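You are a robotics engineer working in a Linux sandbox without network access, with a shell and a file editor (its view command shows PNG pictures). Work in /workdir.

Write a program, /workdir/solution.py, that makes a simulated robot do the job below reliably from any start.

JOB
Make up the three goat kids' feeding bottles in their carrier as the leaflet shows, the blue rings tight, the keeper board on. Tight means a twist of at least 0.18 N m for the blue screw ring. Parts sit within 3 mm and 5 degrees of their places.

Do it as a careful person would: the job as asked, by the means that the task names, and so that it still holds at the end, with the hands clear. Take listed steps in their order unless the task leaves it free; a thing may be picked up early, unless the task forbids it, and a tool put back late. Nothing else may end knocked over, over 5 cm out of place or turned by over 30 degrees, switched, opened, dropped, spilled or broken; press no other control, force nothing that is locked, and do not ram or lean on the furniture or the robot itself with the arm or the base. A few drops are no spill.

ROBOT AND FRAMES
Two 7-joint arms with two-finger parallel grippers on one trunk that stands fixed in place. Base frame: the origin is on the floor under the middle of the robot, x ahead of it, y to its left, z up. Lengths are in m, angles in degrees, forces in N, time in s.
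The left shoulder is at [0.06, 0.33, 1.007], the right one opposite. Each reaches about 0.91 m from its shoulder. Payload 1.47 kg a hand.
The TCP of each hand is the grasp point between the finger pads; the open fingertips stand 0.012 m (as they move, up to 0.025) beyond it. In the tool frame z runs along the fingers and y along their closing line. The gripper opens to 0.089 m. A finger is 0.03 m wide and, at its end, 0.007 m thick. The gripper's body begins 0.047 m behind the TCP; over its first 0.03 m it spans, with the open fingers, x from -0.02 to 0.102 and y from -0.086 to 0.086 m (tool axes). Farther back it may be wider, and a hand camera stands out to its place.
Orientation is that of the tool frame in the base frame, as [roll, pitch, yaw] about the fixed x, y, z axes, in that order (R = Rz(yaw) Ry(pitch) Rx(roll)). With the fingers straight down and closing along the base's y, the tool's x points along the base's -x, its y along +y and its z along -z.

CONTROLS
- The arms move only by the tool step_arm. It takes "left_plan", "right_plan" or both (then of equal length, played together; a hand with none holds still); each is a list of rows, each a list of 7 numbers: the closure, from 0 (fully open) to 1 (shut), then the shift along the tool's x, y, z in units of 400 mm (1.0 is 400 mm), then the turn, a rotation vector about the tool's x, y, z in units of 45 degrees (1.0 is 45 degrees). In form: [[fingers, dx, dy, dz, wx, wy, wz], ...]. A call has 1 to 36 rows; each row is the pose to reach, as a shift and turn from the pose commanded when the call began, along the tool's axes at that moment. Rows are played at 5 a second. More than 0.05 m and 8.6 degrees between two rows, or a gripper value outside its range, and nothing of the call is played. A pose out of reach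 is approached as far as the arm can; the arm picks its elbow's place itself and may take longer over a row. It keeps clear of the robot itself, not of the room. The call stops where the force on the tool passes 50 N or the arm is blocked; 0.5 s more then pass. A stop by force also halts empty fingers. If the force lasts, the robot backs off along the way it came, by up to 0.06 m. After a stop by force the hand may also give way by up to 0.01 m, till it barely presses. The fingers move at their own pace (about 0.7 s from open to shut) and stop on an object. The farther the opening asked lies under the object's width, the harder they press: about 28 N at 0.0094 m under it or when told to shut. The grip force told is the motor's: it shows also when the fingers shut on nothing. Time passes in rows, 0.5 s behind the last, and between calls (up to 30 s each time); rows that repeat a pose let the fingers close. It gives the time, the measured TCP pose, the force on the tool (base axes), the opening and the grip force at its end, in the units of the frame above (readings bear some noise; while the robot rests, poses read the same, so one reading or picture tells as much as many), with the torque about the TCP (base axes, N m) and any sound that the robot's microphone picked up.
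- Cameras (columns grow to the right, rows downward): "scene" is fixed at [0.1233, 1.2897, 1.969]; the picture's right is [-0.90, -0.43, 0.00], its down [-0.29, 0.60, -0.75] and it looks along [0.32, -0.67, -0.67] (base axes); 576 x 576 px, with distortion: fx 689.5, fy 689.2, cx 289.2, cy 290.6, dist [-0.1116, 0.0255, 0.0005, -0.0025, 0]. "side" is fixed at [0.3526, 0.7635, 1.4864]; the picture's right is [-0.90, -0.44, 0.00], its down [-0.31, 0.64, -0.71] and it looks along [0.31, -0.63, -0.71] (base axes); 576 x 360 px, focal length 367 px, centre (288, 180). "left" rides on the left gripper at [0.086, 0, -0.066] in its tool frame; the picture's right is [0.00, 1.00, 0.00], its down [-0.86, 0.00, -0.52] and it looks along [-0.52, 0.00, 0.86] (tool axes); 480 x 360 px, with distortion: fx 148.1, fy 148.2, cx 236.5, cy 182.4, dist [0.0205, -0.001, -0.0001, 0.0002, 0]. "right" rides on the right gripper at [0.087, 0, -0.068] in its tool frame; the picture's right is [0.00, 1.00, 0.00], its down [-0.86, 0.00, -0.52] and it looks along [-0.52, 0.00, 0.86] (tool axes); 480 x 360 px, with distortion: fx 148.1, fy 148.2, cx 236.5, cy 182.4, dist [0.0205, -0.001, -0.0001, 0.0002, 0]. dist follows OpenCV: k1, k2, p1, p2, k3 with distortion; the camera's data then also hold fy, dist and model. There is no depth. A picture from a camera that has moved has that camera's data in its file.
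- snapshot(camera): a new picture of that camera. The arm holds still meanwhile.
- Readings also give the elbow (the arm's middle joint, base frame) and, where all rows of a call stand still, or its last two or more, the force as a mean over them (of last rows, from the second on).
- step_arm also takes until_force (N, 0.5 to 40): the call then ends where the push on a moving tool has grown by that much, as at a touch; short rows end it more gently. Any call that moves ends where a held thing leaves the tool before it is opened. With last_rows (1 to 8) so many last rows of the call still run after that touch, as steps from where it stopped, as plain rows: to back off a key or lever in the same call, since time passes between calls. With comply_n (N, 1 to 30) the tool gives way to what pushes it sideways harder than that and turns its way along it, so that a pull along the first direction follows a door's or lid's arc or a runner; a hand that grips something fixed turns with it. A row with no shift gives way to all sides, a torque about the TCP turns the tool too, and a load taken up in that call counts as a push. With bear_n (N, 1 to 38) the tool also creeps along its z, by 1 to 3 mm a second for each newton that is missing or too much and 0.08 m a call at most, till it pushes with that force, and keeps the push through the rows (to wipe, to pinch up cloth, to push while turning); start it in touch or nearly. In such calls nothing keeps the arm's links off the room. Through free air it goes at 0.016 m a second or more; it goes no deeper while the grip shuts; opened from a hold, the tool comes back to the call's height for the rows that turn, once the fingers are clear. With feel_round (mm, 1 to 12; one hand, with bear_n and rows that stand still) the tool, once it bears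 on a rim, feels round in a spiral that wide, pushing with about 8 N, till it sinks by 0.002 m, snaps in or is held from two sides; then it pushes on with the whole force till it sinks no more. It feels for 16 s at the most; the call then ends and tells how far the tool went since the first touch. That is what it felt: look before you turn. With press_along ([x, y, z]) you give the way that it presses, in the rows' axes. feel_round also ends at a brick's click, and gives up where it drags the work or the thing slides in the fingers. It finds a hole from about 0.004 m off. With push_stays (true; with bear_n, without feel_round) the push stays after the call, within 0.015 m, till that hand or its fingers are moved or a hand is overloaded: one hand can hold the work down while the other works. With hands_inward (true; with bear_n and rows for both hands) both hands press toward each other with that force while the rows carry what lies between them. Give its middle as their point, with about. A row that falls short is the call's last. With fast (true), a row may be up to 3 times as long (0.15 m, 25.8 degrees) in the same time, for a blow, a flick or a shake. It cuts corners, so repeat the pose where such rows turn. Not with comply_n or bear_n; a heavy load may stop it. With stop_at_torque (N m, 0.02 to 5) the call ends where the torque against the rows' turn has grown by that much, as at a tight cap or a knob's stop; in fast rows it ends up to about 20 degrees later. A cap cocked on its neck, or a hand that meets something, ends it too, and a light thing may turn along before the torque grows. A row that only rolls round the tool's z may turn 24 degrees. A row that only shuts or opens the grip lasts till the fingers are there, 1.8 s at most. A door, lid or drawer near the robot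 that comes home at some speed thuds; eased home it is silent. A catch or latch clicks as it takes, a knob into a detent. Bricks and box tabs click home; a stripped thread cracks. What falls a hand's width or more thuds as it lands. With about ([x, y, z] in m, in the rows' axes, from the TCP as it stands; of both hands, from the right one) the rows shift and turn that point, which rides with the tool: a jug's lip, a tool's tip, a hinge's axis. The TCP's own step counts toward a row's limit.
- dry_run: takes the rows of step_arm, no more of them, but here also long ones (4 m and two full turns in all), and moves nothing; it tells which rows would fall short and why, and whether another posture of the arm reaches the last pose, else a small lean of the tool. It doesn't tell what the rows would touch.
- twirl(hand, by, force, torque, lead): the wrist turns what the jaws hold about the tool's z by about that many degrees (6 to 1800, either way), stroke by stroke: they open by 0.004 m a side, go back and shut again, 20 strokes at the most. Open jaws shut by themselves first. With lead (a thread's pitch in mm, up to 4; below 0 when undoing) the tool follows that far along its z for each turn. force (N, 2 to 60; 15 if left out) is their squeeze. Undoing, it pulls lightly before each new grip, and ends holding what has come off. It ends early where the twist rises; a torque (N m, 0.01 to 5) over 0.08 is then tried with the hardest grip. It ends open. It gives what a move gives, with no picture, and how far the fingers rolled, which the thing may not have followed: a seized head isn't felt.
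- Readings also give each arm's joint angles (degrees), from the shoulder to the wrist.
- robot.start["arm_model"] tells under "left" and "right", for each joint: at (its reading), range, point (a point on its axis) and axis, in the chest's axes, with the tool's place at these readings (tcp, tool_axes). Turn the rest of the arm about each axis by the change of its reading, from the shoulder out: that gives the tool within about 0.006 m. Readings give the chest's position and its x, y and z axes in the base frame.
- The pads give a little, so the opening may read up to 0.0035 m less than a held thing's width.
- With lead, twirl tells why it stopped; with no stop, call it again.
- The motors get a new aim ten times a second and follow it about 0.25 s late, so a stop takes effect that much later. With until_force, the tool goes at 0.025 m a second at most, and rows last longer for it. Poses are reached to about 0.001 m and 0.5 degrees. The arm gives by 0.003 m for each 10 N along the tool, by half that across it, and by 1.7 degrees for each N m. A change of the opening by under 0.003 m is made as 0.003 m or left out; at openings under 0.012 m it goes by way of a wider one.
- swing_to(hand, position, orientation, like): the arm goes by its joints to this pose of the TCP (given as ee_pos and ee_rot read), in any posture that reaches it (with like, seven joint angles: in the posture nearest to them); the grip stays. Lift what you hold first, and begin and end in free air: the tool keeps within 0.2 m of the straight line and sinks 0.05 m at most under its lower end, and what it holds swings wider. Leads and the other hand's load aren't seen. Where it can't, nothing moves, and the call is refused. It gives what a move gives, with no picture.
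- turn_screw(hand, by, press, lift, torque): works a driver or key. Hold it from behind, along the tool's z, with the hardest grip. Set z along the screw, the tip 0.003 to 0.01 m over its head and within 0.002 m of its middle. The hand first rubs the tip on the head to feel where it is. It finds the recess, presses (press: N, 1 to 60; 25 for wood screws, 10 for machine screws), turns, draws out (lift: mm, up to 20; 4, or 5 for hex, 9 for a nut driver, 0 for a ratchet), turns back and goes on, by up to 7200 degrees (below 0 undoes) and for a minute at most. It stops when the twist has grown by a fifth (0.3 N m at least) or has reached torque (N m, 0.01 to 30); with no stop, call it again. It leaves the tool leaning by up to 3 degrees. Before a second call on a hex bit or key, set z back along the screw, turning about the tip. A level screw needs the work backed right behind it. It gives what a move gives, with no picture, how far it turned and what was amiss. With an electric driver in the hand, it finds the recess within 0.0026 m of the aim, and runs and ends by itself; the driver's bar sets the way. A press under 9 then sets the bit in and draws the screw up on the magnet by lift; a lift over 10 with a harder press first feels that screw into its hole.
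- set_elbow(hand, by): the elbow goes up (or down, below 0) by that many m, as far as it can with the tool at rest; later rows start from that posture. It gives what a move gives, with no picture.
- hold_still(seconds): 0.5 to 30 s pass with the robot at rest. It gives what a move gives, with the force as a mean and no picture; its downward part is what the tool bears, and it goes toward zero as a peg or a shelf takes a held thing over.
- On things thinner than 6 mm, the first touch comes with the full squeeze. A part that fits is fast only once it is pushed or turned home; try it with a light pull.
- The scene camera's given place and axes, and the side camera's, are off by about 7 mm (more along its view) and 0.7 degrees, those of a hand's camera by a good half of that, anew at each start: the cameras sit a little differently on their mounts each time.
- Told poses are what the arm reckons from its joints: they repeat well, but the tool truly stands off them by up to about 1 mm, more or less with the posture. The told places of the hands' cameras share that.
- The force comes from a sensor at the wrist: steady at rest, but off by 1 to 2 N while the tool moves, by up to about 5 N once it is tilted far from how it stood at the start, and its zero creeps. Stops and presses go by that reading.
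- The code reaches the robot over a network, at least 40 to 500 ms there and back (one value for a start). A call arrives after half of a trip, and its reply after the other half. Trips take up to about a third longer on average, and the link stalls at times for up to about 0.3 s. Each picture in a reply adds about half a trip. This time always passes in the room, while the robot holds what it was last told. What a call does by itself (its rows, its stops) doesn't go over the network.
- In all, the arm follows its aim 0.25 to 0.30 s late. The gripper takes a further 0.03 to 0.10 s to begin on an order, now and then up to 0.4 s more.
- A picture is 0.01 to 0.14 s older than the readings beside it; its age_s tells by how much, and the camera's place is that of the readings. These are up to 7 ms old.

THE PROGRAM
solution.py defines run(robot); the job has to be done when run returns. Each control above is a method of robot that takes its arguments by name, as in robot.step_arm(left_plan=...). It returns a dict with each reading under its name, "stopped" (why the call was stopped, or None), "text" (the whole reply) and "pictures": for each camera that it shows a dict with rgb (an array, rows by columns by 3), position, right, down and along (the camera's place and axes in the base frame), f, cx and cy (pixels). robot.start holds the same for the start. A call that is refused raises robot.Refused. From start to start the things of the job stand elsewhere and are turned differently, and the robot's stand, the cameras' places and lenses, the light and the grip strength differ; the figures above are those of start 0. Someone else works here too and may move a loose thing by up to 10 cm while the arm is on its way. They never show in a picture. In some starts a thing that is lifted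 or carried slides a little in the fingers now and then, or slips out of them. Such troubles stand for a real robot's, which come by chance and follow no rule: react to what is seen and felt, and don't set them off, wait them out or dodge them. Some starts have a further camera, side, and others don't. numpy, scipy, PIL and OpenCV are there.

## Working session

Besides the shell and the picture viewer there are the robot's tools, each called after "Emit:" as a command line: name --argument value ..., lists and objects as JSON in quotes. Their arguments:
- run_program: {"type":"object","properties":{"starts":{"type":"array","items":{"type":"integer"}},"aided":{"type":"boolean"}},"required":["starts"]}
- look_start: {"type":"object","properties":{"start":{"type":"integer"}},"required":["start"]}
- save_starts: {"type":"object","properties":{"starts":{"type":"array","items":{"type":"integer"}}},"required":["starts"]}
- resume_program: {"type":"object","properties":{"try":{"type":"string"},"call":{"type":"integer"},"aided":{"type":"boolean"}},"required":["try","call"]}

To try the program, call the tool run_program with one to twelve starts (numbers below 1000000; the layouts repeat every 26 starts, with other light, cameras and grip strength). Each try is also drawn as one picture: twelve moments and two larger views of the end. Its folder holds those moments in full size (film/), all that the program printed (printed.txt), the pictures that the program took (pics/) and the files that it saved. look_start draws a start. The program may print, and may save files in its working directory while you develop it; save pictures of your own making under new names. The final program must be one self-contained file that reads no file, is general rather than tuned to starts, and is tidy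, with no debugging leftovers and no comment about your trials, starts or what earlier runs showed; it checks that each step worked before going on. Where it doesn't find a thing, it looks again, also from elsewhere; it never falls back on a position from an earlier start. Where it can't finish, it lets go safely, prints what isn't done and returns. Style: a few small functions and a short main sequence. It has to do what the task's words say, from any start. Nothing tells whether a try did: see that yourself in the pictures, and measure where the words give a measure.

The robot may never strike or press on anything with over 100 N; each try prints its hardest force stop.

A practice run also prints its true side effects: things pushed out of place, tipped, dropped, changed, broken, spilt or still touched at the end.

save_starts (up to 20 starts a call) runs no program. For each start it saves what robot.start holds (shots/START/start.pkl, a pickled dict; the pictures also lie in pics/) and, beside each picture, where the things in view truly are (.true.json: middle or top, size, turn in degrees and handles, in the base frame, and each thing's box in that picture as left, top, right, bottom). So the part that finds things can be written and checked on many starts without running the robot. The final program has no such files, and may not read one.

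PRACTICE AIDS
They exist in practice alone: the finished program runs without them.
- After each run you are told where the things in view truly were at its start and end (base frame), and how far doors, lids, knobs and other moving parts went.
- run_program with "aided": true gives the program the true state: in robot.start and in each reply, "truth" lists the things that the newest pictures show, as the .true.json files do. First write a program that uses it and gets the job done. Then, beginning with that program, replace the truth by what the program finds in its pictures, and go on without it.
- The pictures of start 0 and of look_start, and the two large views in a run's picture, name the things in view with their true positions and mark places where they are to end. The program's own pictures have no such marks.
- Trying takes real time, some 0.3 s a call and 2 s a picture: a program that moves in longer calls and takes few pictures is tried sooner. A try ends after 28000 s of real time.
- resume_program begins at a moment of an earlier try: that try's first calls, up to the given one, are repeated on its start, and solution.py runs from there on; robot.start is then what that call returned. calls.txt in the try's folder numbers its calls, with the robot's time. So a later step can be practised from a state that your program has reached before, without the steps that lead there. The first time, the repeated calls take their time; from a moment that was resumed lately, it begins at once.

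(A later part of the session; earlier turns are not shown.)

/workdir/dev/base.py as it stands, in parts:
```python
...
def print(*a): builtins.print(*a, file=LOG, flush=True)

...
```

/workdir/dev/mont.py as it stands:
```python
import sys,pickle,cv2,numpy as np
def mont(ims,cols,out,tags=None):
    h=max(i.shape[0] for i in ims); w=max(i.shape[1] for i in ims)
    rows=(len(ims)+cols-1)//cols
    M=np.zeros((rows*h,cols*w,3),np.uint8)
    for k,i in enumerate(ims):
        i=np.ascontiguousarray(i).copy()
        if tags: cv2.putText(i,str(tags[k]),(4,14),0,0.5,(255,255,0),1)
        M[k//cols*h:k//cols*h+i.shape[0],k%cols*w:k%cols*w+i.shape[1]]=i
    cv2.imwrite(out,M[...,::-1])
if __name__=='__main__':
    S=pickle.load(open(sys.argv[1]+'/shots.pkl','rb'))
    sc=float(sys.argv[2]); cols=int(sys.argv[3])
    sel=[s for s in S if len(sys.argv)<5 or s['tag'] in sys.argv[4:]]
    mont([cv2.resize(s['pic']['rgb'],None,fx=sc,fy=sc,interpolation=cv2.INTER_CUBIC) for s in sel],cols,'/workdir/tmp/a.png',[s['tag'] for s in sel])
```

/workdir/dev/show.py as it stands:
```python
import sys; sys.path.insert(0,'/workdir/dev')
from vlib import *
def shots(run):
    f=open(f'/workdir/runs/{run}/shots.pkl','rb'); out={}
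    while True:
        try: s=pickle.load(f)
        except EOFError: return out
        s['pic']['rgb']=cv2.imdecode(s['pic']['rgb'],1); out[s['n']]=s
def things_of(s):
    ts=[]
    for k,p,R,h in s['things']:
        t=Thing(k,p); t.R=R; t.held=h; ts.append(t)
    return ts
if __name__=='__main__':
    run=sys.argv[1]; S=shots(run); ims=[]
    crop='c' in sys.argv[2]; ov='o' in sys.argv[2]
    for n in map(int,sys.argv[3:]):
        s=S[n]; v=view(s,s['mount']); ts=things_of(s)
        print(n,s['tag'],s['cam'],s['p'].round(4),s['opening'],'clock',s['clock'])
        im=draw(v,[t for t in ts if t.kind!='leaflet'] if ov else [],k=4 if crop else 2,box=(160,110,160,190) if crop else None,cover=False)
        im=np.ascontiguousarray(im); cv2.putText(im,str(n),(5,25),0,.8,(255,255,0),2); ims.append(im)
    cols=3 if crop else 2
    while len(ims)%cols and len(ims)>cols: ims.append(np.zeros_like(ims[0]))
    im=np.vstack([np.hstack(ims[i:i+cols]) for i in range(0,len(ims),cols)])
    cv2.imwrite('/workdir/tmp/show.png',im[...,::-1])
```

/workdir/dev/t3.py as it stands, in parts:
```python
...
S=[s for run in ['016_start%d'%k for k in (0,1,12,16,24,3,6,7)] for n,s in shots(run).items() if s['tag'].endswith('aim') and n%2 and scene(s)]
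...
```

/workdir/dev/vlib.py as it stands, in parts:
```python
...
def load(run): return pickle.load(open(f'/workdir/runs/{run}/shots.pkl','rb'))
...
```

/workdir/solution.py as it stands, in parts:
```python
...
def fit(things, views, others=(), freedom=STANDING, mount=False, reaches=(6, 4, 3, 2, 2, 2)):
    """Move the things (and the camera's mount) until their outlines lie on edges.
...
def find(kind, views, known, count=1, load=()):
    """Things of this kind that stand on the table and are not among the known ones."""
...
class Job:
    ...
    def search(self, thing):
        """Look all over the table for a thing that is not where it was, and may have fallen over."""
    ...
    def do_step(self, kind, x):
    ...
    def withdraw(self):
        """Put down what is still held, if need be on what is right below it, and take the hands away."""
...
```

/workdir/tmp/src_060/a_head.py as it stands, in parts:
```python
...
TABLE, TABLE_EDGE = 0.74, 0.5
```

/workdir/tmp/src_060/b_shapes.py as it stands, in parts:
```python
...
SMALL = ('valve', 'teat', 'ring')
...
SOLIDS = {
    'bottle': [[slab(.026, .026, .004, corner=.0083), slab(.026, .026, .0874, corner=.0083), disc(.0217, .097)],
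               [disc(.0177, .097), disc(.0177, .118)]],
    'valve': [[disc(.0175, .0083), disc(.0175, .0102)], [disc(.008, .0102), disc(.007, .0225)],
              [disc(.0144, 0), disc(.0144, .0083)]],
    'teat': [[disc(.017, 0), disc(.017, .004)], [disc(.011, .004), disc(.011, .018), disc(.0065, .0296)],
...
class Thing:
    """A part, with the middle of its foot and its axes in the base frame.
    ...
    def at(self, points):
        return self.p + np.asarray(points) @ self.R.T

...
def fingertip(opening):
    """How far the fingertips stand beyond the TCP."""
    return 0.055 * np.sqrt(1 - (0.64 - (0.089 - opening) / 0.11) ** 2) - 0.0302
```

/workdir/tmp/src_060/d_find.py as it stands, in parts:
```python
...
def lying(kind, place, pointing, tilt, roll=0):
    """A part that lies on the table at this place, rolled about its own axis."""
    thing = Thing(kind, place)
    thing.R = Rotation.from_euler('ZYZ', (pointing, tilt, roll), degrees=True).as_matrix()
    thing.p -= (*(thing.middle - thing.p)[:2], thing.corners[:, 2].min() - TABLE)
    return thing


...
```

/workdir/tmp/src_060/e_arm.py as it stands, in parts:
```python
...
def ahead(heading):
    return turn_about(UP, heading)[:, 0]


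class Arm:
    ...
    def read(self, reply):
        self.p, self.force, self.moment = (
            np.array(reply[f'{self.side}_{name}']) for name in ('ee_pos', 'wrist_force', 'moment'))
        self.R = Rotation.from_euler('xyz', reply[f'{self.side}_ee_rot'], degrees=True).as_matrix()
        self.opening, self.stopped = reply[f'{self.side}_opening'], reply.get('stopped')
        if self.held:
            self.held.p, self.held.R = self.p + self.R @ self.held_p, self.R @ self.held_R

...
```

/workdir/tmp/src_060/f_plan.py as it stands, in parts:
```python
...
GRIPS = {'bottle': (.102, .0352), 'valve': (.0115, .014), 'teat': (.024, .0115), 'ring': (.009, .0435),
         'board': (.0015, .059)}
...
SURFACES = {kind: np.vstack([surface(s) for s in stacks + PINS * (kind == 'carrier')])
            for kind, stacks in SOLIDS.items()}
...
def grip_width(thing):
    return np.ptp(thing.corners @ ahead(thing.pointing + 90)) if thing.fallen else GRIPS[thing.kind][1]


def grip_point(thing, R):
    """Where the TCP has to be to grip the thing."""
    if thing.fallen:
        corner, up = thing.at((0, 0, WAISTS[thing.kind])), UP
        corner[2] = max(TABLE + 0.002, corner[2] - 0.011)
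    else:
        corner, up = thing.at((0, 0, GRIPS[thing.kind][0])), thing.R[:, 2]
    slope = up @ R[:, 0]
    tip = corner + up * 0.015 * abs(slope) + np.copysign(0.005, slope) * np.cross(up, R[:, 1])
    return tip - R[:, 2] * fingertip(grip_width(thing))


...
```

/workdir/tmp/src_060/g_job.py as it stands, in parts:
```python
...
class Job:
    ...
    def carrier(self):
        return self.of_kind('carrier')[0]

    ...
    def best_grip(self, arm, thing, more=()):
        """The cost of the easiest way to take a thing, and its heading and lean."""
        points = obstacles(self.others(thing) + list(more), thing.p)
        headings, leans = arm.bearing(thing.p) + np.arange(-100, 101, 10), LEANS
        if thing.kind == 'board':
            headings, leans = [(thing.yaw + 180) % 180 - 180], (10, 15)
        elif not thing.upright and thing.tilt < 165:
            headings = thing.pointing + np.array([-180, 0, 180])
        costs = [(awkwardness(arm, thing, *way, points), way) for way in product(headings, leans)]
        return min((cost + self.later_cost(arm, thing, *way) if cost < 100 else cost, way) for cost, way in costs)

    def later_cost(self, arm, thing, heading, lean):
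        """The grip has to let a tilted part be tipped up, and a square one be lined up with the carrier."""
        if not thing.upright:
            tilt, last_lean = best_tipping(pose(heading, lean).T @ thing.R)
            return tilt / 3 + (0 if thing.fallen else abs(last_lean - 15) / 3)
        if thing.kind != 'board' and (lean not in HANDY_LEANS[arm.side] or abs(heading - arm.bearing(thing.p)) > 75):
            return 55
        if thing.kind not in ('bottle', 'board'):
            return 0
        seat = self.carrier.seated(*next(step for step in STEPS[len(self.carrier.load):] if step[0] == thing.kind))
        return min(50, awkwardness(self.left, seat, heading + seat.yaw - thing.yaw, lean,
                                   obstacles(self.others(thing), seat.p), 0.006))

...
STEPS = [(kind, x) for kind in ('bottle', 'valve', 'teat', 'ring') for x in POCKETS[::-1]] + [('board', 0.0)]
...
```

View /workdir/tmp/show.png

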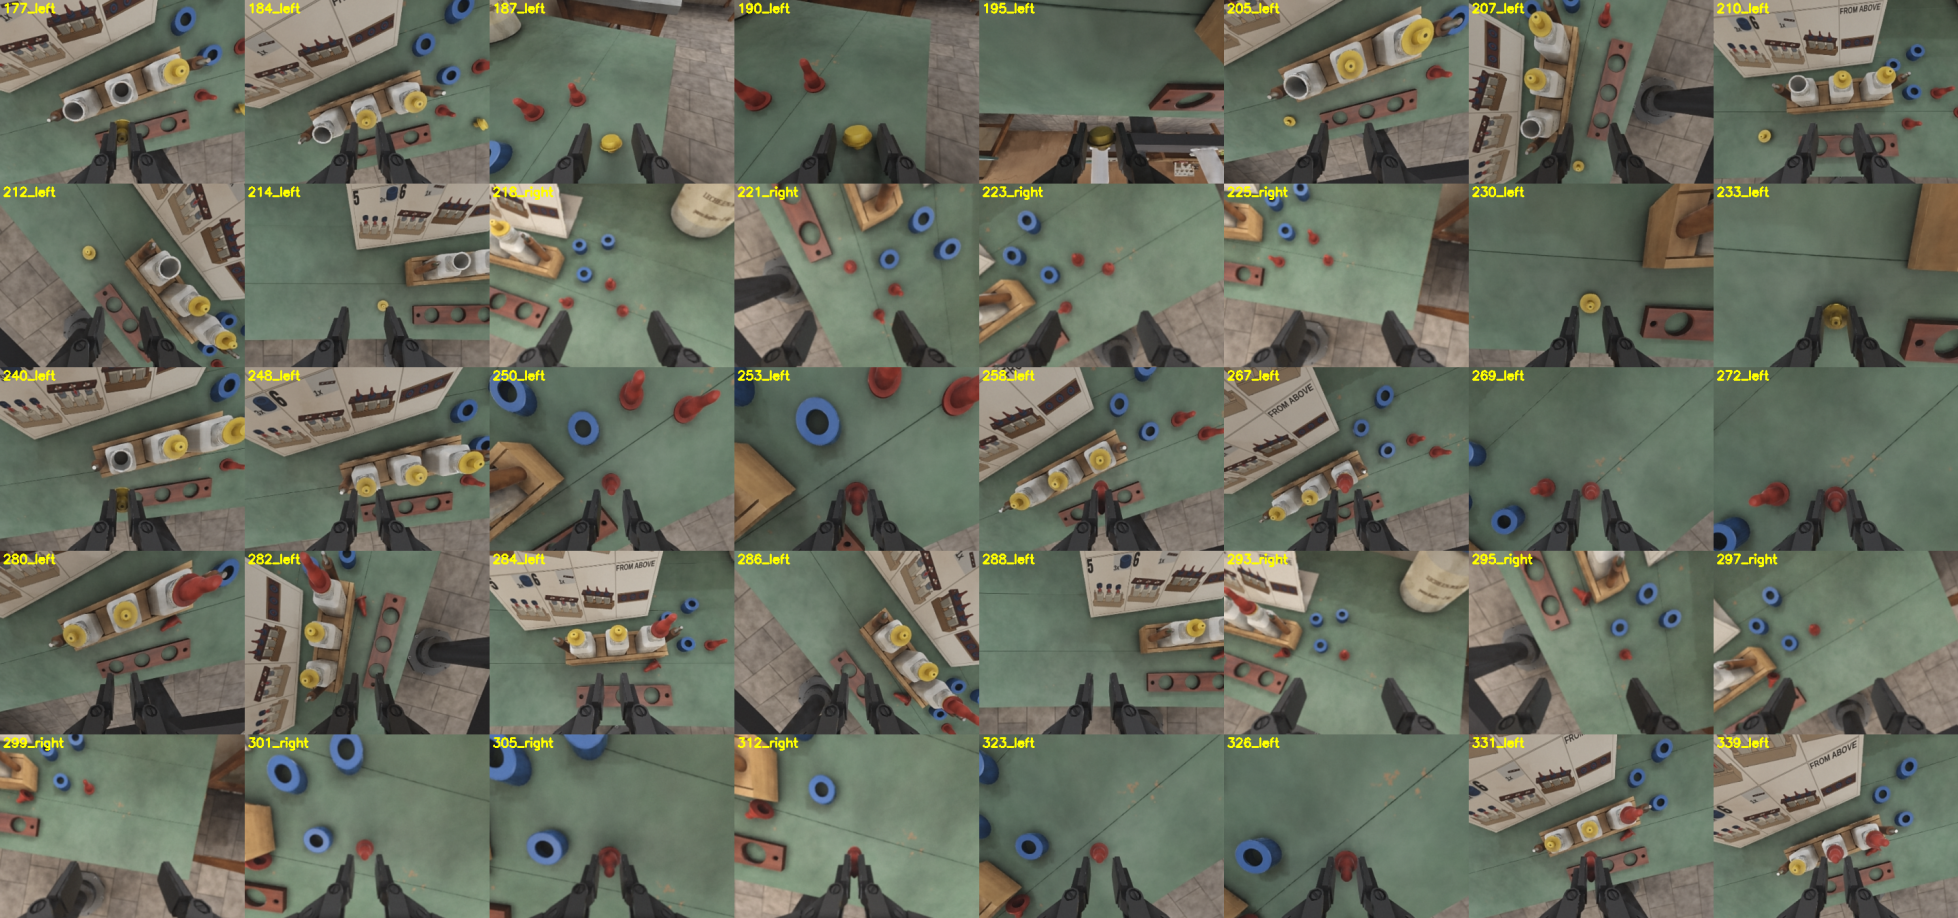

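```bash
cd /workdir; cat dev/vlib.py | head -60; cat dev/harness.py; cat dev/drops.py; cat dev/brief; ls shots | tr '\n' ' '; nproc
```

```text
import pickle, sys, time, glob
sys.path.insert(0,'/workdir/dev')
from mont import mont
exec(''.join(open(f).read() for f in sorted(glob.glob('/workdir/'+__import__('os').environ.get('SRC','src')+'/[a-f]_*.py'))))
KIND={'carrier':'carrier','feeding':'bottle','valve':'valve','teat':'teat','ring':'ring','keeper':'board'}
HALF={'carrier':.0675,'bottle':.059,'valve':.0114,'teat':.024,'ring':.011,'board':.006}
def kind_of(t): return next(v for k,v in KIND.items() if k in t['name'])
def from_truth(t):
    k=kind_of(t); T=Thing(k,np.subtract(t['centre'],[0,0,HALF[k]]),t['yaw']); T.tilt0=t['tilt']
    if abs(T.p[2]-TABLE)<.0012: T.p[2]=TABLE
    T.p0=T.p.copy(); T.yaw0=t['yaw']; return T
def load(run): return pickle.load(open(f'/workdir/runs/{run}/shots.pkl','rb'))
def view(s,mount): return View(s['pic'],mount,s['p'],s['R'],s['opening'])
def draw(v,things,others=(),k=3,box=None,cover=True):
    im=cv2.resize(v.picture['rgb'],None,fx=k,fy=k,interpolation=cv2.INTER_CUBIC)
    if cover:
        c=cv2.resize((v.cover([])>8).astype(np.uint8),None,fx=k,fy=k,interpolation=cv2.INTER_NEAREST)
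        im[(cv2.dilate(c,np.ones((3,3)))-c)>0]=(255,0,255)
    for t in things:
        places,normals=outlines(v,t,v.cover([u for u in (*things,*others) if u is not t]))
        if len(places):
            o=edge_offsets(v,places,normals,t.kind,2); px=v.project(places)
            for p,d in zip(px,o):
                cv2.circle(im,tuple(np.int32((p+.5)*k-.5)),1,(0,255,0) if abs(d)<1 else (255,255,0) if np.isfinite(d) else (255,0,0),-1)
    if box is not None: x,y,w,h=box; im=im[max(0,y*k):(y+h)*k,max(0,x*k):(x+w)*k]
    return im
np.set_printoptions(suppress=True,linewidth=160)
def parts(s): return [t for t in s['truth'] if any(k in t['name'] for k in KIND) and 'leaflet' not in t['name']]


# ======== dev harness (aided) ========
import pickle, builtins, time, traceback
LOG = open('log.txt', 'w'); SH = open('shots.pkl', 'wb')
def log(*a): builtins.print('%6.1f' % G['clock'], *a, file=LOG, flush=True)
G = dict(clock=0., truth=[], job=None, n=0, stack=[], calls=0)
KIND = {'carrier': 'carrier', 'feeding': 'bottle', 'valve': 'valve', 'teat': 'teat', 'ring': 'ring', 'keeper': 'board', 'leaflet': 'leaflet'}
HALF = {'carrier': .0675, 'bottle': .059, 'valve': .0114, 'teat': .024, 'ring': .011, 'board': .006, 'leaflet': .133}
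def mm(v): return '[' + ' '.join('%.1f' % (1000 * x) for x in v) + ']'
def true_of(t):
    c = t.at((0, 0, HALF[t.kind])); ts = [u for u in G['truth'] if any(k in u['name'] and v == t.kind for k, v in KIND.items())]
    if not ts: return None, None
    u = min(ts, key=lambda u: np.linalg.norm(u['centre'] - c)); return u, c - u['centre']
def err(t):
    u, e = true_of(t)
    if u is None: return t.kind + ' no-truth'
    return '%s e%s tilt%d/%d%s s%.2f/%d' % (t.kind, mm(e), u['tilt'], t.tilt, ' y%.1f' % ((t.yaw - u['yaw'] + 45) % 90 - 45) if t.kind in YAWS else '', getattr(t, 'support', -1), getattr(t, 'seen', -1))
class Spy:
    def __init__(s, r): s.r = r; s.start = r.start; s.Refused = r.Refused
    def __getattr__(s, n):
        def f(**kw):
            r = getattr(s.r, n)(**kw); G['calls'] += 1
            G['clock'] = r.get('clock', G['clock'])
            if 'truth' in r and n == 'snapshot': G['truth'] = r['truth']
            if n != 'snapshot':
                G['last'] = r
                for l in r['text'].split('\n'):
                    if l and not l.startswith(('left', 'right', 'chest', 'clock', 'stops so far')) and 'changed by as much' not in l and 'torque grew' not in l: log('   TEXT', G['calls'], '/'.join(G['stack']), l[:90])
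                if 'left the tool' in r['text'] or 'thud' in r['text']:
                    for a in (G['job'].left, G['job'].right):
                        if a.held:
                            s.r.hold_still(seconds=1); G['calls'] += 2; G['truth'] = s.r.snapshot(camera='scene')['truth']
                            log('   DROP', a.side, r[a.side + '_ee_pos'], r[a.side + '_opening'], a.held.kind, true_of(a.held)[0])
            return r
        return f
_look = Arm.look
def look(s):
    v = _look(s); j = G['job']; G['n'] += 1; G['view'] = v
    pic = dict(v.picture); pic['rgb'] = cv2.imencode('.png', pic['rgb'])[1]
    pickle.dump(dict(n=G['n'], tag='/'.join(G['stack']), cam=s.side, pic=pic, p=s.p, R=s.R, opening=s.opening, truth=G['truth'], mount=s.mount.copy(), clock=G['clock'],
                     things=[(t.kind, t.p.copy(), t.R.copy(), t is s.held) for t in j.others(None)]), SH); SH.flush()
    if s.held:
        u, e = true_of(s.held)
        if u is None or np.linalg.norm(e) > .0025 or abs(u['tilt'] - s.held.tilt) > 3: log('   SLIP? #%d' % G['n'], err(s.held), 'open', s.opening)
    return v
Arm.look = look
def wrap(name, after=None):
    f = getattr(Job, name)
    def g(s, *a, **k):
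        G['job'] = s; G['stack'].append(name)
        try: r = f(s, *a, **k)
        except Trouble as t:
            if G.get('tr') is not t: G['tr'] = t; log('TROUBLE in', name, t, 'call', G['calls'])
            raise
        except Exception:
            log(traceback.format_exc()); raise
        finally: G['stack'].pop()
        if after: after(s, r, *a)
        return r
    setattr(Job, name, g)
def q(arm): return 'q' + str([round(x) for x in G['last'][arm.side + '_joint angles']]).replace(' ', '')
wrap('survey', lambda s, r: log('survey', [t.kind[0] + '%.2f' % t.support for t in s.loose], 'mounts', [(mm(a.mount[:3]), np.degrees(a.mount[3:]).round(2).tolist()) for a in (s.left, s.right)]))
wrap('try_to_take', lambda s, r, arm, t, R: log('take #%d' % G['n'], arm.side, r, t.kind, t.p.round(3), 'h%.0f l%.0f' % (arm.heading, arm.lean), 'open', arm.opening, q(arm)))
def after_aim(s, r, t, x):
    tg = s.carrier if t.kind in ('bottle', 'board') else Thing(CENTRED_ON[t.kind][0], [*r[:2], TABLE + SEATS[CENTRED_ON[t.kind][0]]]); a, b = true_of(t)[1], true_of(tg)[1]
    log(' aim #%d' % G['n'], 'held', err(t), '| target', err(tg), '| MISS', mm((b - a)[:2]) if a is not None and b is not None else None)
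wrap('aim', after_aim)
wrap('lower', lambda s, r, arm, foot, *a: log('  lower', arm.held.kind, 'short %.1f' % (r * 1000), 'lat', mm((arm.held.p - foot)[:2]), 'f', arm.force, 'stop', bool(arm.stopped), q(arm), 'call', G['calls'], 'REJ' if foot[2] > .745 and not -.005 < r < LANDINGS[arm.held.kind][1] else ''))
wrap('set_down', lambda s, r, arm: log('set_down', arm.side, arm.p.round(3)))
wrap('twist', lambda s, r, foot: log('    twist %.3f h%.0f' % (r, s.left.heading), 'f', s.left.force, 'z %.4f' % s.left.p[2], 'open', s.left.opening))
def after_tight(s, r, foot, slack): G['tw'] = (s.left.moment + np.cross(s.left.p - foot, s.left.force))[2] - slack
wrap('is_tight', after_tight)
wrap('screw', lambda s, r, seat: log('  screwed twist %.2f' % G['tw']))
wrap('fit_part', lambda s, r, kind, x: log('DONE #%d' % G['n'], kind, 'call', G['calls']))
def after_sits(s, r, thing, x):
    t = true_of(thing)[0]
    log('  sits', thing.kind, r, t and (t['centre'], t['tilt']))
wrap('sits', after_sits)
_refresh = Job.refresh
def refresh(s, view, target=None):
    was = [(t, t.p.copy()) for t in s.loose]; r = _refresh(s, view, target)
    for t, p in was:
        if np.linalg.norm(t.p - p) > .008: log('  MOVED #%d' % G['n'], 'target' if t is target else 'side', t.p[:2].round(3), 'by', mm((t.p - p)[:2]), err(t))
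    if target and not r: log('  UNSEEN #%d' % G['n'], err(target))
    return r
Job.refresh = refresh
wrap('search', lambda s, r, t: log('  SEARCHED', err(t)))
wrap('draw_off', lambda s, r, t: log('  DRAWN', t.p.round(3), s.left.force))
wrap('make_room', lambda s, r, t: log('  ROOM for', t.kind))
for n in ('empty_hands', 'tour', 'put_on', 'fetch', 'clear_carrier'): wrap(n)
_run = run
def run(robot):
    t0 = time.process_time()
    try: _run(Spy(robot))
    except Exception: log(traceback.format_exc()); builtins.print('CRASH')
    log('END cpu %.0f' % (time.process_time() - t0))

# ======== dev: deliberate drops, to practise the recovery ========
import random
def drop(s, thing):
    a = s.left
    rnd = random.Random(int(abs(thing.p[0]) * 1e6))
    lean = rnd.choice([-30, 60, 70]); h = a.bearing(a.p) + rnd.uniform(-60, 60)
    p = np.array([rnd.uniform(.60, .66), rnd.uniform(-.12, -.02), 0.93])
    if lean < 0: p[0] = .57; p[1] = rnd.uniform(-.04, .0)
    p[:2] = s.free_spot(a, 20)[:2]; h = a.bearing(p) + rnd.uniform(-30, 30)
    a.play([(np.array([*a.p[:2], .93]), a.R), (p, pose(h, 20)), (p, pose(h, lean))])
    a.play([(p - UP * .1, pose(h, lean))], until_force=4)
    a.jaws(.07); a.jaws(0); a.call('hold_still', seconds=2)
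    G['truth'] = a.robot.snapshot(camera='scene')['truth']
    log('FALL', thing.kind, 'lean', lean, [(u['centre'], u['tilt']) for u in G['truth'] if thing.kind in u['name'] and u['centre'][2] < .86], 'call', G['calls'])
def _run(robot):
    job = Job(robot); job.survey()
    for step in STEPS[:3]: job.do_step(*step)
    for kind in ('valve', 'teat', 'ring'):
        try:
            thing = job.fetch(kind); drop(job, thing)
            job.empty_hands()
            job.set_down(job.take(thing)); log('DONE recovered', kind)
        except Trouble as t: log('TROUBLE gave up', kind, t); job.withdraw()
    job.set_down(job.take(job.of_kind('board')[0])); log('DONE board')
    job.withdraw()
#!/bin/bash
# dev/brief RUNPREFIX : only the unusual lines
cd /workdir; for d in runs/$1*; do echo "== $d $(grep -c DONE $d/log.txt) done; passes $(grep -c set_down $d/log.txt); twists $(grep screwed $d/log.txt | awk '{printf "%s ", $4}') $(tail -1 $d/log.txt)"; grep -E "TEXT|DROP|SLIP|TROUBLE|Error|line |take.*False|sits.*False|REJ|MOVED|UNSEEN|SEARCHED|DRAWN|ROOM|FALL" $d/log.txt | sed -E 's/ q\[[^]]*\]//; s/ f \[[^]]*\]//; s/ s-?[0-9.]+\/-?[0-9]+//' | cut -c1-${W:-170}; done
0 1 10 11 12 13 14 15 16 17 18 19 2 20 21 22 23 24 25 3 4 5 6 7 8 9 2
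```

```bash
cd /workdir; cat > dev/mc.py <<'E'
# how often does a part that lies near the carrier have a grip?
import sys, os, glob, pickle, collections
import numpy as np
exec(''.join(open(f).read() for f in sorted(glob.glob('/workdir/'+os.environ.get('SRC','src')+'/*.py'))))
class R0:
    start={f'{s}_{k}':v for s in('left','right') for k,v in dict(ee_pos=[.5,0,1],ee_rot=[180,0,180],wrist_force=[0,0,0],moment=[0,0,0],opening=.089).items()}
def scenes():
    if os.path.exists('/workdir/tmp/scenes.pkl'): return pickle.load(open('/workdir/tmp/scenes.pkl','rb'))
    out=[]
    for d in sorted(glob.glob('/workdir/runs/033_*')+glob.glob('/workdir/runs/056_*')):
        f=open(d+'/shots.pkl','rb')
        while True:
            try: s=pickle.load(f)
            except EOFError: break
            ts=s['things']
            if sum(k=='bottle' and p[2]>.75 and not h for k,p,R,h in ts)==3 and sum(k=='valve' and p[2]>.85 and not h for k,p,R,h in ts)==3 and not any(h for *_,h in ts):
                out.append([(k,p,R) for k,p,R,h in ts if p[2]<.75]); break
    pickle.dump(out,open('/workdir/tmp/scenes.pkl','wb')); return out
def job_of(sc):
    j=Job(R0)
    for k,p,R in sc:
        t=Thing(k,p); t.R=R; j.loose.append(t)
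    j.carrier.load=list(STEPS[:7]); return j
def samples(n,seed=0):
    rnd=np.random.default_rng(seed); S=scenes()
    while n:
        j=job_of(S[rnd.integers(len(S))]); kind,tilt=[('teat',106),('teat',106),('valve',134),('valve',69),('valve',0),('ring',90),('ring',180),('ring',0),('teat',0)][rnd.integers(9)]
        loc=np.array([rnd.uniform(-.2,.2),rnd.uniform(-.15,.1),0]); place=j.carrier.at(loc)
        t=lying(kind,place,rnd.uniform(0,360),tilt)
        mine=t.at(SURFACES[kind]); ok=True
        for o in j.loose:
            q=(mine-o.p)@o.R; h=np.vstack([x for s in SOLIDS[o.kind] for x in s])
            if o.kind in SMALL: ok&=np.hypot(*q[:,:2].T).min()>.022
            else: ok&=not np.any((abs(q[:,0])<h[:,0].max())&(abs(q[:,1])<h[:,1].max()))
        if ok: j.loose.append(t); n-=1; yield j,t,loc
def zone(loc): return 'end' if abs(loc[0])>.15 else 'front' if loc[1]<0 else 'back'
if __name__=='__main__':
    C=collections.defaultdict(list)
    for j,t,loc in samples(int(sys.argv[1])):
        c=min(j.best_grip(a,t)[0] for a in j.arms)
        C[zone(loc),t.kind,round(t.tilt)].append(c<100); C[zone(loc),'all',0].append(c<100)
    for k in sorted(C): print(k,len(C[k]),'%.2f'%np.mean(C[k]))
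E
time python dev/mc.py 600
```

```text
('back', 'all', 0) 196 0.12
('back', 'ring', 0) 19 0.00
('back', 'ring', 90) 27 0.04
('back', 'ring', 180) 22 0.18
('back', 'teat', 0) 22 0.41
('back', 'teat', 106) 44 0.07
('back', 'valve', 0) 19 0.37
('back', 'valve', 69) 20 0.00
('back', 'valve', 134) 23 0.00
('end', 'all', 0) 260 0.77
('end', 'ring', 0) 27 0.96
('end', 'ring', 90) 28 0.61
('end', 'ring', 180) 26 0.92
('end', 'teat', 0) 35 1.00
('end', 'teat', 106) 50 0.50
('end', 'valve', 0) 27 1.00
('end', 'valve', 69) 33 0.64
('end', 'valve', 134) 34 0.71
('front', 'all', 0) 144 0.77
('front', 'ring', 0) 14 1.00
('front', 'ring', 90) 19 0.79
('front', 'ring', 180) 15 1.00
('front', 'teat', 0) 20 1.00
('front', 'teat', 106) 27 0.44
('front', 'valve', 0) 15 1.00
('front', 'valve', 69) 21 0.67
('front', 'valve', 134) 13 0.46
real	2m37.897s
user	2m18.104s
sys	0m19.734s
```

```bash
cd /workdir
grep -n "grip_width\|grip_point\|\.fallen" src/*.py; diff -rq src tmp/src_060
```

```text
src/d_find.py:142:    best = measure(thing, views, others, freedom=LYING if thing.fallen else STANDING)
src/f_plan.py:49:def grip_width(thing):
src/f_plan.py:50:    return np.ptp(thing.corners @ ahead(thing.pointing + 90)) if thing.fallen else GRIPS[thing.kind][1]
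src/f_plan.py:53:def grip_point(thing, R):
src/f_plan.py:55:    if thing.fallen:
src/f_plan.py:62:    return tip - R[:, 2] * fingertip(grip_width(thing))
src/f_plan.py:68:    p = grip_point(thing, R)
src/f_plan.py:72:    room = clearance(points, p, R, grip_width(thing) + gap)
src/g_job.py:139:            return tilt / 3 + (0 if thing.fallen else abs(last_lean - 15) / 3)
src/g_job.py:156:        width = grip_width(thing)
src/g_job.py:159:        self.travel(arm, grip_point(thing, R) + UP * HOVER, R)
src/g_job.py:161:            expected = grip_point(thing, R)
src/g_job.py:167:            p = grip_point(thing, R)
src/g_job.py:281:        square = arm.held and arm.held.kind not in SMALL and not arm.held.fallen
src/g_job.py:390:        arm.settle(grip_point(Thing('ring', foot), R), R)
src/g_job.py:408:                if arm.spare_reach(grip_point(Thing('ring', seat), pose(h, 20)), pose(h, 20)) > 0.013]
```

```bash
cd /workdir; python - <<'E'
import re
def sub(f,a,b):
    s=open(f).read(); assert s.count(a)==1,(f,a,s.count(a)); open(f,'w').write(s.replace(a,b))
f='src/f_plan.py'
sub(f,'''def grip_width(thing):
    return np.ptp(thing.corners @ ahead(thing.pointing + 90)) if thing.fallen else GRIPS[thing.kind][1]''','''def grip_width(thing, R):
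    return np.ptp(thing.corners @ R[:, 1]) if thing.fallen else GRIPS[thing.kind][1]''')
sub(f,'''        corner[2] = max(TABLE + 0.002, corner[2] - 0.011)
''','''        corner += R[:, 1] * (((thing.corners - corner) @ R[:, 1]).max() - grip_width(thing, R) / 2)
        corner[2] = max(TABLE + 0.002, corner[2] - 0.011)
''')
sub(f,'fingertip(grip_width(thing))','fingertip(grip_width(thing, R))')
sub(f,'grip_width(thing) + gap','grip_width(thing, R) + gap')
f='src/g_job.py'
sub(f,'width = grip_width(thing)','width = grip_width(thing, R)')
sub(f,'''            headings = thing.pointing + np.array([-180, 0, 180])
''','''            in_line = thing.pointing + np.array([-180, 0, 180])
            headings = [*in_line, *headings] if thing.fallen and thing.kind in SMALL else in_line
''')
sub(f,'''        if not thing.upright:
            tilt, last_lean''','''        if thing.fallen and abs(ahead(heading + 90) @ thing.R[:, 2]) > 0.1:
            return 55
        if not thing.upright:
            tilt, last_lean''')
E
time python dev/mc.py 400
```

```text
('back', 'all', 0) 133 0.14
('back', 'ring', 0) 15 0.00
('back', 'ring', 90) 17 0.06
('back', 'ring', 180) 19 0.21
('back', 'teat', 0) 12 0.42
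('back', 'teat', 106) 30 0.13
('back', 'valve', 0) 10 0.30
('back', 'valve', 69) 11 0.09
('back', 'valve', 134) 19 0.00
('end', 'all', 0) 173 0.95
('end', 'ring', 0) 19 1.00
('end', 'ring', 90) 18 0.89
('end', 'ring', 180) 16 0.88
('end', 'teat', 0) 23 1.00
('end', 'teat', 106) 34 0.91
('end', 'valve', 0) 18 1.00
('end', 'valve', 69) 25 0.96
('end', 'valve', 134) 20 1.00
('front', 'all', 0) 94 1.00
('front', 'ring', 0) 11 1.00
('front', 'ring', 90) 14 1.00
('front', 'ring', 180) 8 1.00
('front', 'teat', 0) 12 1.00
('front', 'teat', 106) 20 1.00
('front', 'valve', 0) 10 1.00
('front', 'valve', 69) 12 1.00
('front', 'valve', 134) 7 1.00
real	4m21.550s
user	3m47.227s
sys	0m33.505s
```

```bash
cd /workdir
cat > dev/res315.py <<'E'

# ======== dev: go on from where 061_start315 stopped ========
def _run(robot):
    job = Job(robot); G['job'] = job
    job.loose = [Thing('carrier', (.729, .147, TABLE), -85, STEPS[:8]), Thing('board', (.586, .122, TABLE), -89)] + [Thing('ring', (*p, TABLE)) for p in ((.745, -.079), (.832, -.025), (.88, -.106))]
    tours = [job.tour(job.right), job.tour(job.left)]
    for tour in tours: fit(job.loose, tour, mount=True, reaches=(10, 8, 6, 4, 3, 2, 2, 2))
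    job.loose += find('leaflet', tours[0] + tours[1], job.loose)
    teat = Thing('teat', (.68, .04, TABLE)); job.loose.append(teat); job.search(teat)
    job.do_step(*STEPS[8]); job.withdraw()
E
dev/mk h; cat dev/res315.py >> solution.py
```

```text
1232 solution.py
```

Emit:
resume_program --try "061_start315" --call 299 --aided true

```text
start 315: the program ran to its end; ended at 1012 s after 190 calls; force stops 0; side effects: none; picture: runs/062_start315/film.png
truly, at the start (base frame, m): wooden bottle carrier middle [0.729, 0.147, 0.807], turned -85.0 degrees; square feeding bottle middle [0.617, 0.328, 0.799], turned -79.0 degrees; yellow flow valve middle [0.556, -0.063, 0.751], turned -68.0 degrees; red rubber teat middle [0.649, -0.064, 0.764], turned -100.0 degrees; square feeding bottle middle [0.697, 0.531, 0.799], turned -89.0 degrees; yellow flow valve middle [0.567, -0.132, 0.751], turned -82.0 degrees; red rubber teat middle [0.745, -0.164, 0.764], turned -108.0 degrees; square feeding bottle middle [0.708, 0.397, 0.799], turned -98.0 degrees; yellow flow valve middle [0.621, -0.193, 0.751], turned -117.0 degrees; red rubber teat middle [0.683, -0.224, 0.764], turned -77.0 degrees; dark keeper board middle [0.586, 0.122, 0.746], turned -89.0 degrees; blue screw ring middle [0.745, -0.079, 0.751], turned 28.0 degrees; blue screw ring middle [0.832, -0.025, 0.751], turned 34.0 degrees; blue screw ring middle [0.88, -0.106, 0.751], turned 23.0 degrees
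truly, at the end (base frame, m): wooden bottle carrier middle [0.729, 0.147, 0.807], turned -85.0 degrees; square feeding bottle middle [0.737, 0.063, 0.814], turned -85.0 degrees; yellow flow valve middle [0.736, 0.063, 0.876], turned -52.0 degrees; red rubber teat middle [0.736, 0.064, 0.899], turned -84.0 degrees; square feeding bottle middle [0.722, 0.23, 0.814], turned -85.0 degrees; yellow flow valve middle [0.722, 0.231, 0.876], turned -49.0 degrees; red rubber teat middle [0.73, 0.147, 0.899], turned -84.0 degrees; square feeding bottle middle [0.73, 0.146, 0.814], turned -85.0 degrees; yellow flow valve middle [0.729, 0.146, 0.876], turned -89.0 degrees; red rubber teat middle [0.722, 0.231, 0.899], turned -11.0 degrees; dark keeper board middle [0.587, 0.119, 0.746], turned -89.0 degrees; blue screw ring middle [0.745, -0.079, 0.751], turned 28.0 degrees; blue screw ring middle [0.832, -0.025, 0.751], turned 34.0 degrees; blue screw ring middle [0.88, -0.106, 0.751], turned 23.0 degrees
```

```bash
cd /workdir; sed -E 's/ q\[[^]]*\]//' runs/062_start315/log.txt | cut -c1-190
```

```text
 694.3   SEARCHED teat e[-0.0 -1.1 3.4] tilt106/107 s-1.00/-1
 717.3 take #20 right False teat [0.684 0.017 0.755] h9 l60 open 0.0652
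 720.0   UNSEEN #21 teat e[36.9 10.0 -1.6] tilt106/104 s-1.00/-1
 722.3   UNSEEN #22 teat e[36.9 10.0 -1.6] tilt106/104 s-1.00/-1
 766.7   SEARCHED teat e[-0.7 -1.4 3.8] tilt106/108 s-1.00/-1
 766.7 take #31 right False teat [0.634 0.002 0.762] h10 l30 open 0.0652
 785.3 take #33 right False teat [0.634 0.002 0.758] h92 l-15 open 0.0484
 800.7 TROUBLE in try_to_take the right arm fell short call 90
 819.4   lower teat short 14.9 lat [-0.2 -0.3] f [1.1 3.3 1.9] stop True call 97 
 822.3 set_down right [ 0.58  -0.243  0.81 ]
 833.7   UNSEEN #37 teat e[-39.2 -6.3 13.0] tilt106/0 s-1.00/-1
 836.2   MOVED #38 target [ 0.626 -0.24 ] by [26.4 0.7] teat e[-12.8 -5.6 13.0] tilt106/0 s-1.00/-1
 836.2 take #38 left False teat [ 0.626 -0.24   0.74 ] h-47 l20 open 0.0256
 840.2   UNSEEN #39 teat e[-12.8 -5.6 13.0] tilt106/0 s-1.00/-1
 842.6   UNSEEN #40 teat e[-12.8 -5.6 13.0] tilt106/0 s-1.00/-1
 881.5   SEARCHED teat e[-1.5 1.2 4.1] tilt106/105 s-1.00/-1
 881.5 take #49 left False teat [ 0.614 -0.236  0.761] h0 l25 open 0.0256
 902.8 take #51 right True teat [ 0.616 -0.237  0.778] h7 l-25 open 0.024
 917.2   lower teat short 16.9 lat [0.3 0.4] f [0.2 3.1 2.1] stop True call 144 
 920.0 set_down right [ 0.582 -0.243  0.811]
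 963.1   SEARCHED teat e[-1.1 0.4 0.0] tilt0/0 s-1.00/-1
 990.9 take #63 left True teat [ 0.597 -0.242  0.759] h-47 l20 open 0.01
 995.8    SLIP? #64 teat e[0.9 -0.5 -2.5] tilt0/0 s-1.00/-1 open 0.01
 995.8  aim #64 held teat e[0.0 -1.1 -3.6] tilt0/0 s-1.00/-1 | target valve e[0.8 -1.5 0.4] tilt0/0 s-1.00/-1 | MISS [0.8 -0.4]
1003.9   lower teat short 8.7 lat [0.3 -0.4] f [ 0.3 -1.2 -0.2] stop True call 185 
1006.7   sits teat True ([0.722, 0.231, 0.899], 0)
1006.7 DONE #65 teat call 188
1011.8 END cpu 39
```

```bash
cd /workdir; python dev/show.py 062_start315 co 19 20 21 33 34 35; sed -n 44,60p runs/062_start315/calls.txt | tr '\n' ';'
```

```text
19 fit_part/fetch/try_to_take right [0.6653 0.031  0.8193] 0.066 clock 705.6
20 fit_part/fetch/try_to_take right [0.6657 0.0319 0.771 ] 0.066 clock 709.6
21 fit_part/fetch/try_to_take right [0.6677 0.0319 0.8139] 0.0652 clock 720.0
33 fit_part/fetch/try_to_take right [0.6336 0.0077 0.7779] 0.0484 clock 785.3
34 fit_part/fetch/try_to_take right [0.6329 0.0051 0.817 ] 0.0484 clock 789.1
35 fit_part/fetch/try_to_take right [0.6338 0.007  0.778 ] 0.0488 clock 793.1
44 115.8 s step_arm;45 117.2 s step_arm;46 118.5 s step_arm;47 120.1 s step_arm;48 121.4 s step_arm;49 124.9 s step_arm;50 125.3 s snapshot;51 127.4 s step_arm;52 132.2 s step_arm;53 133.6 s step_arm;54 134.9 s step_arm;55 136.2 s step_arm;56 142.3 s step_arm;57 143.7 s step_arm;58 145.2 s step_arm;59 145.6 s snapshot;60 158.2 s step_arm;
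```

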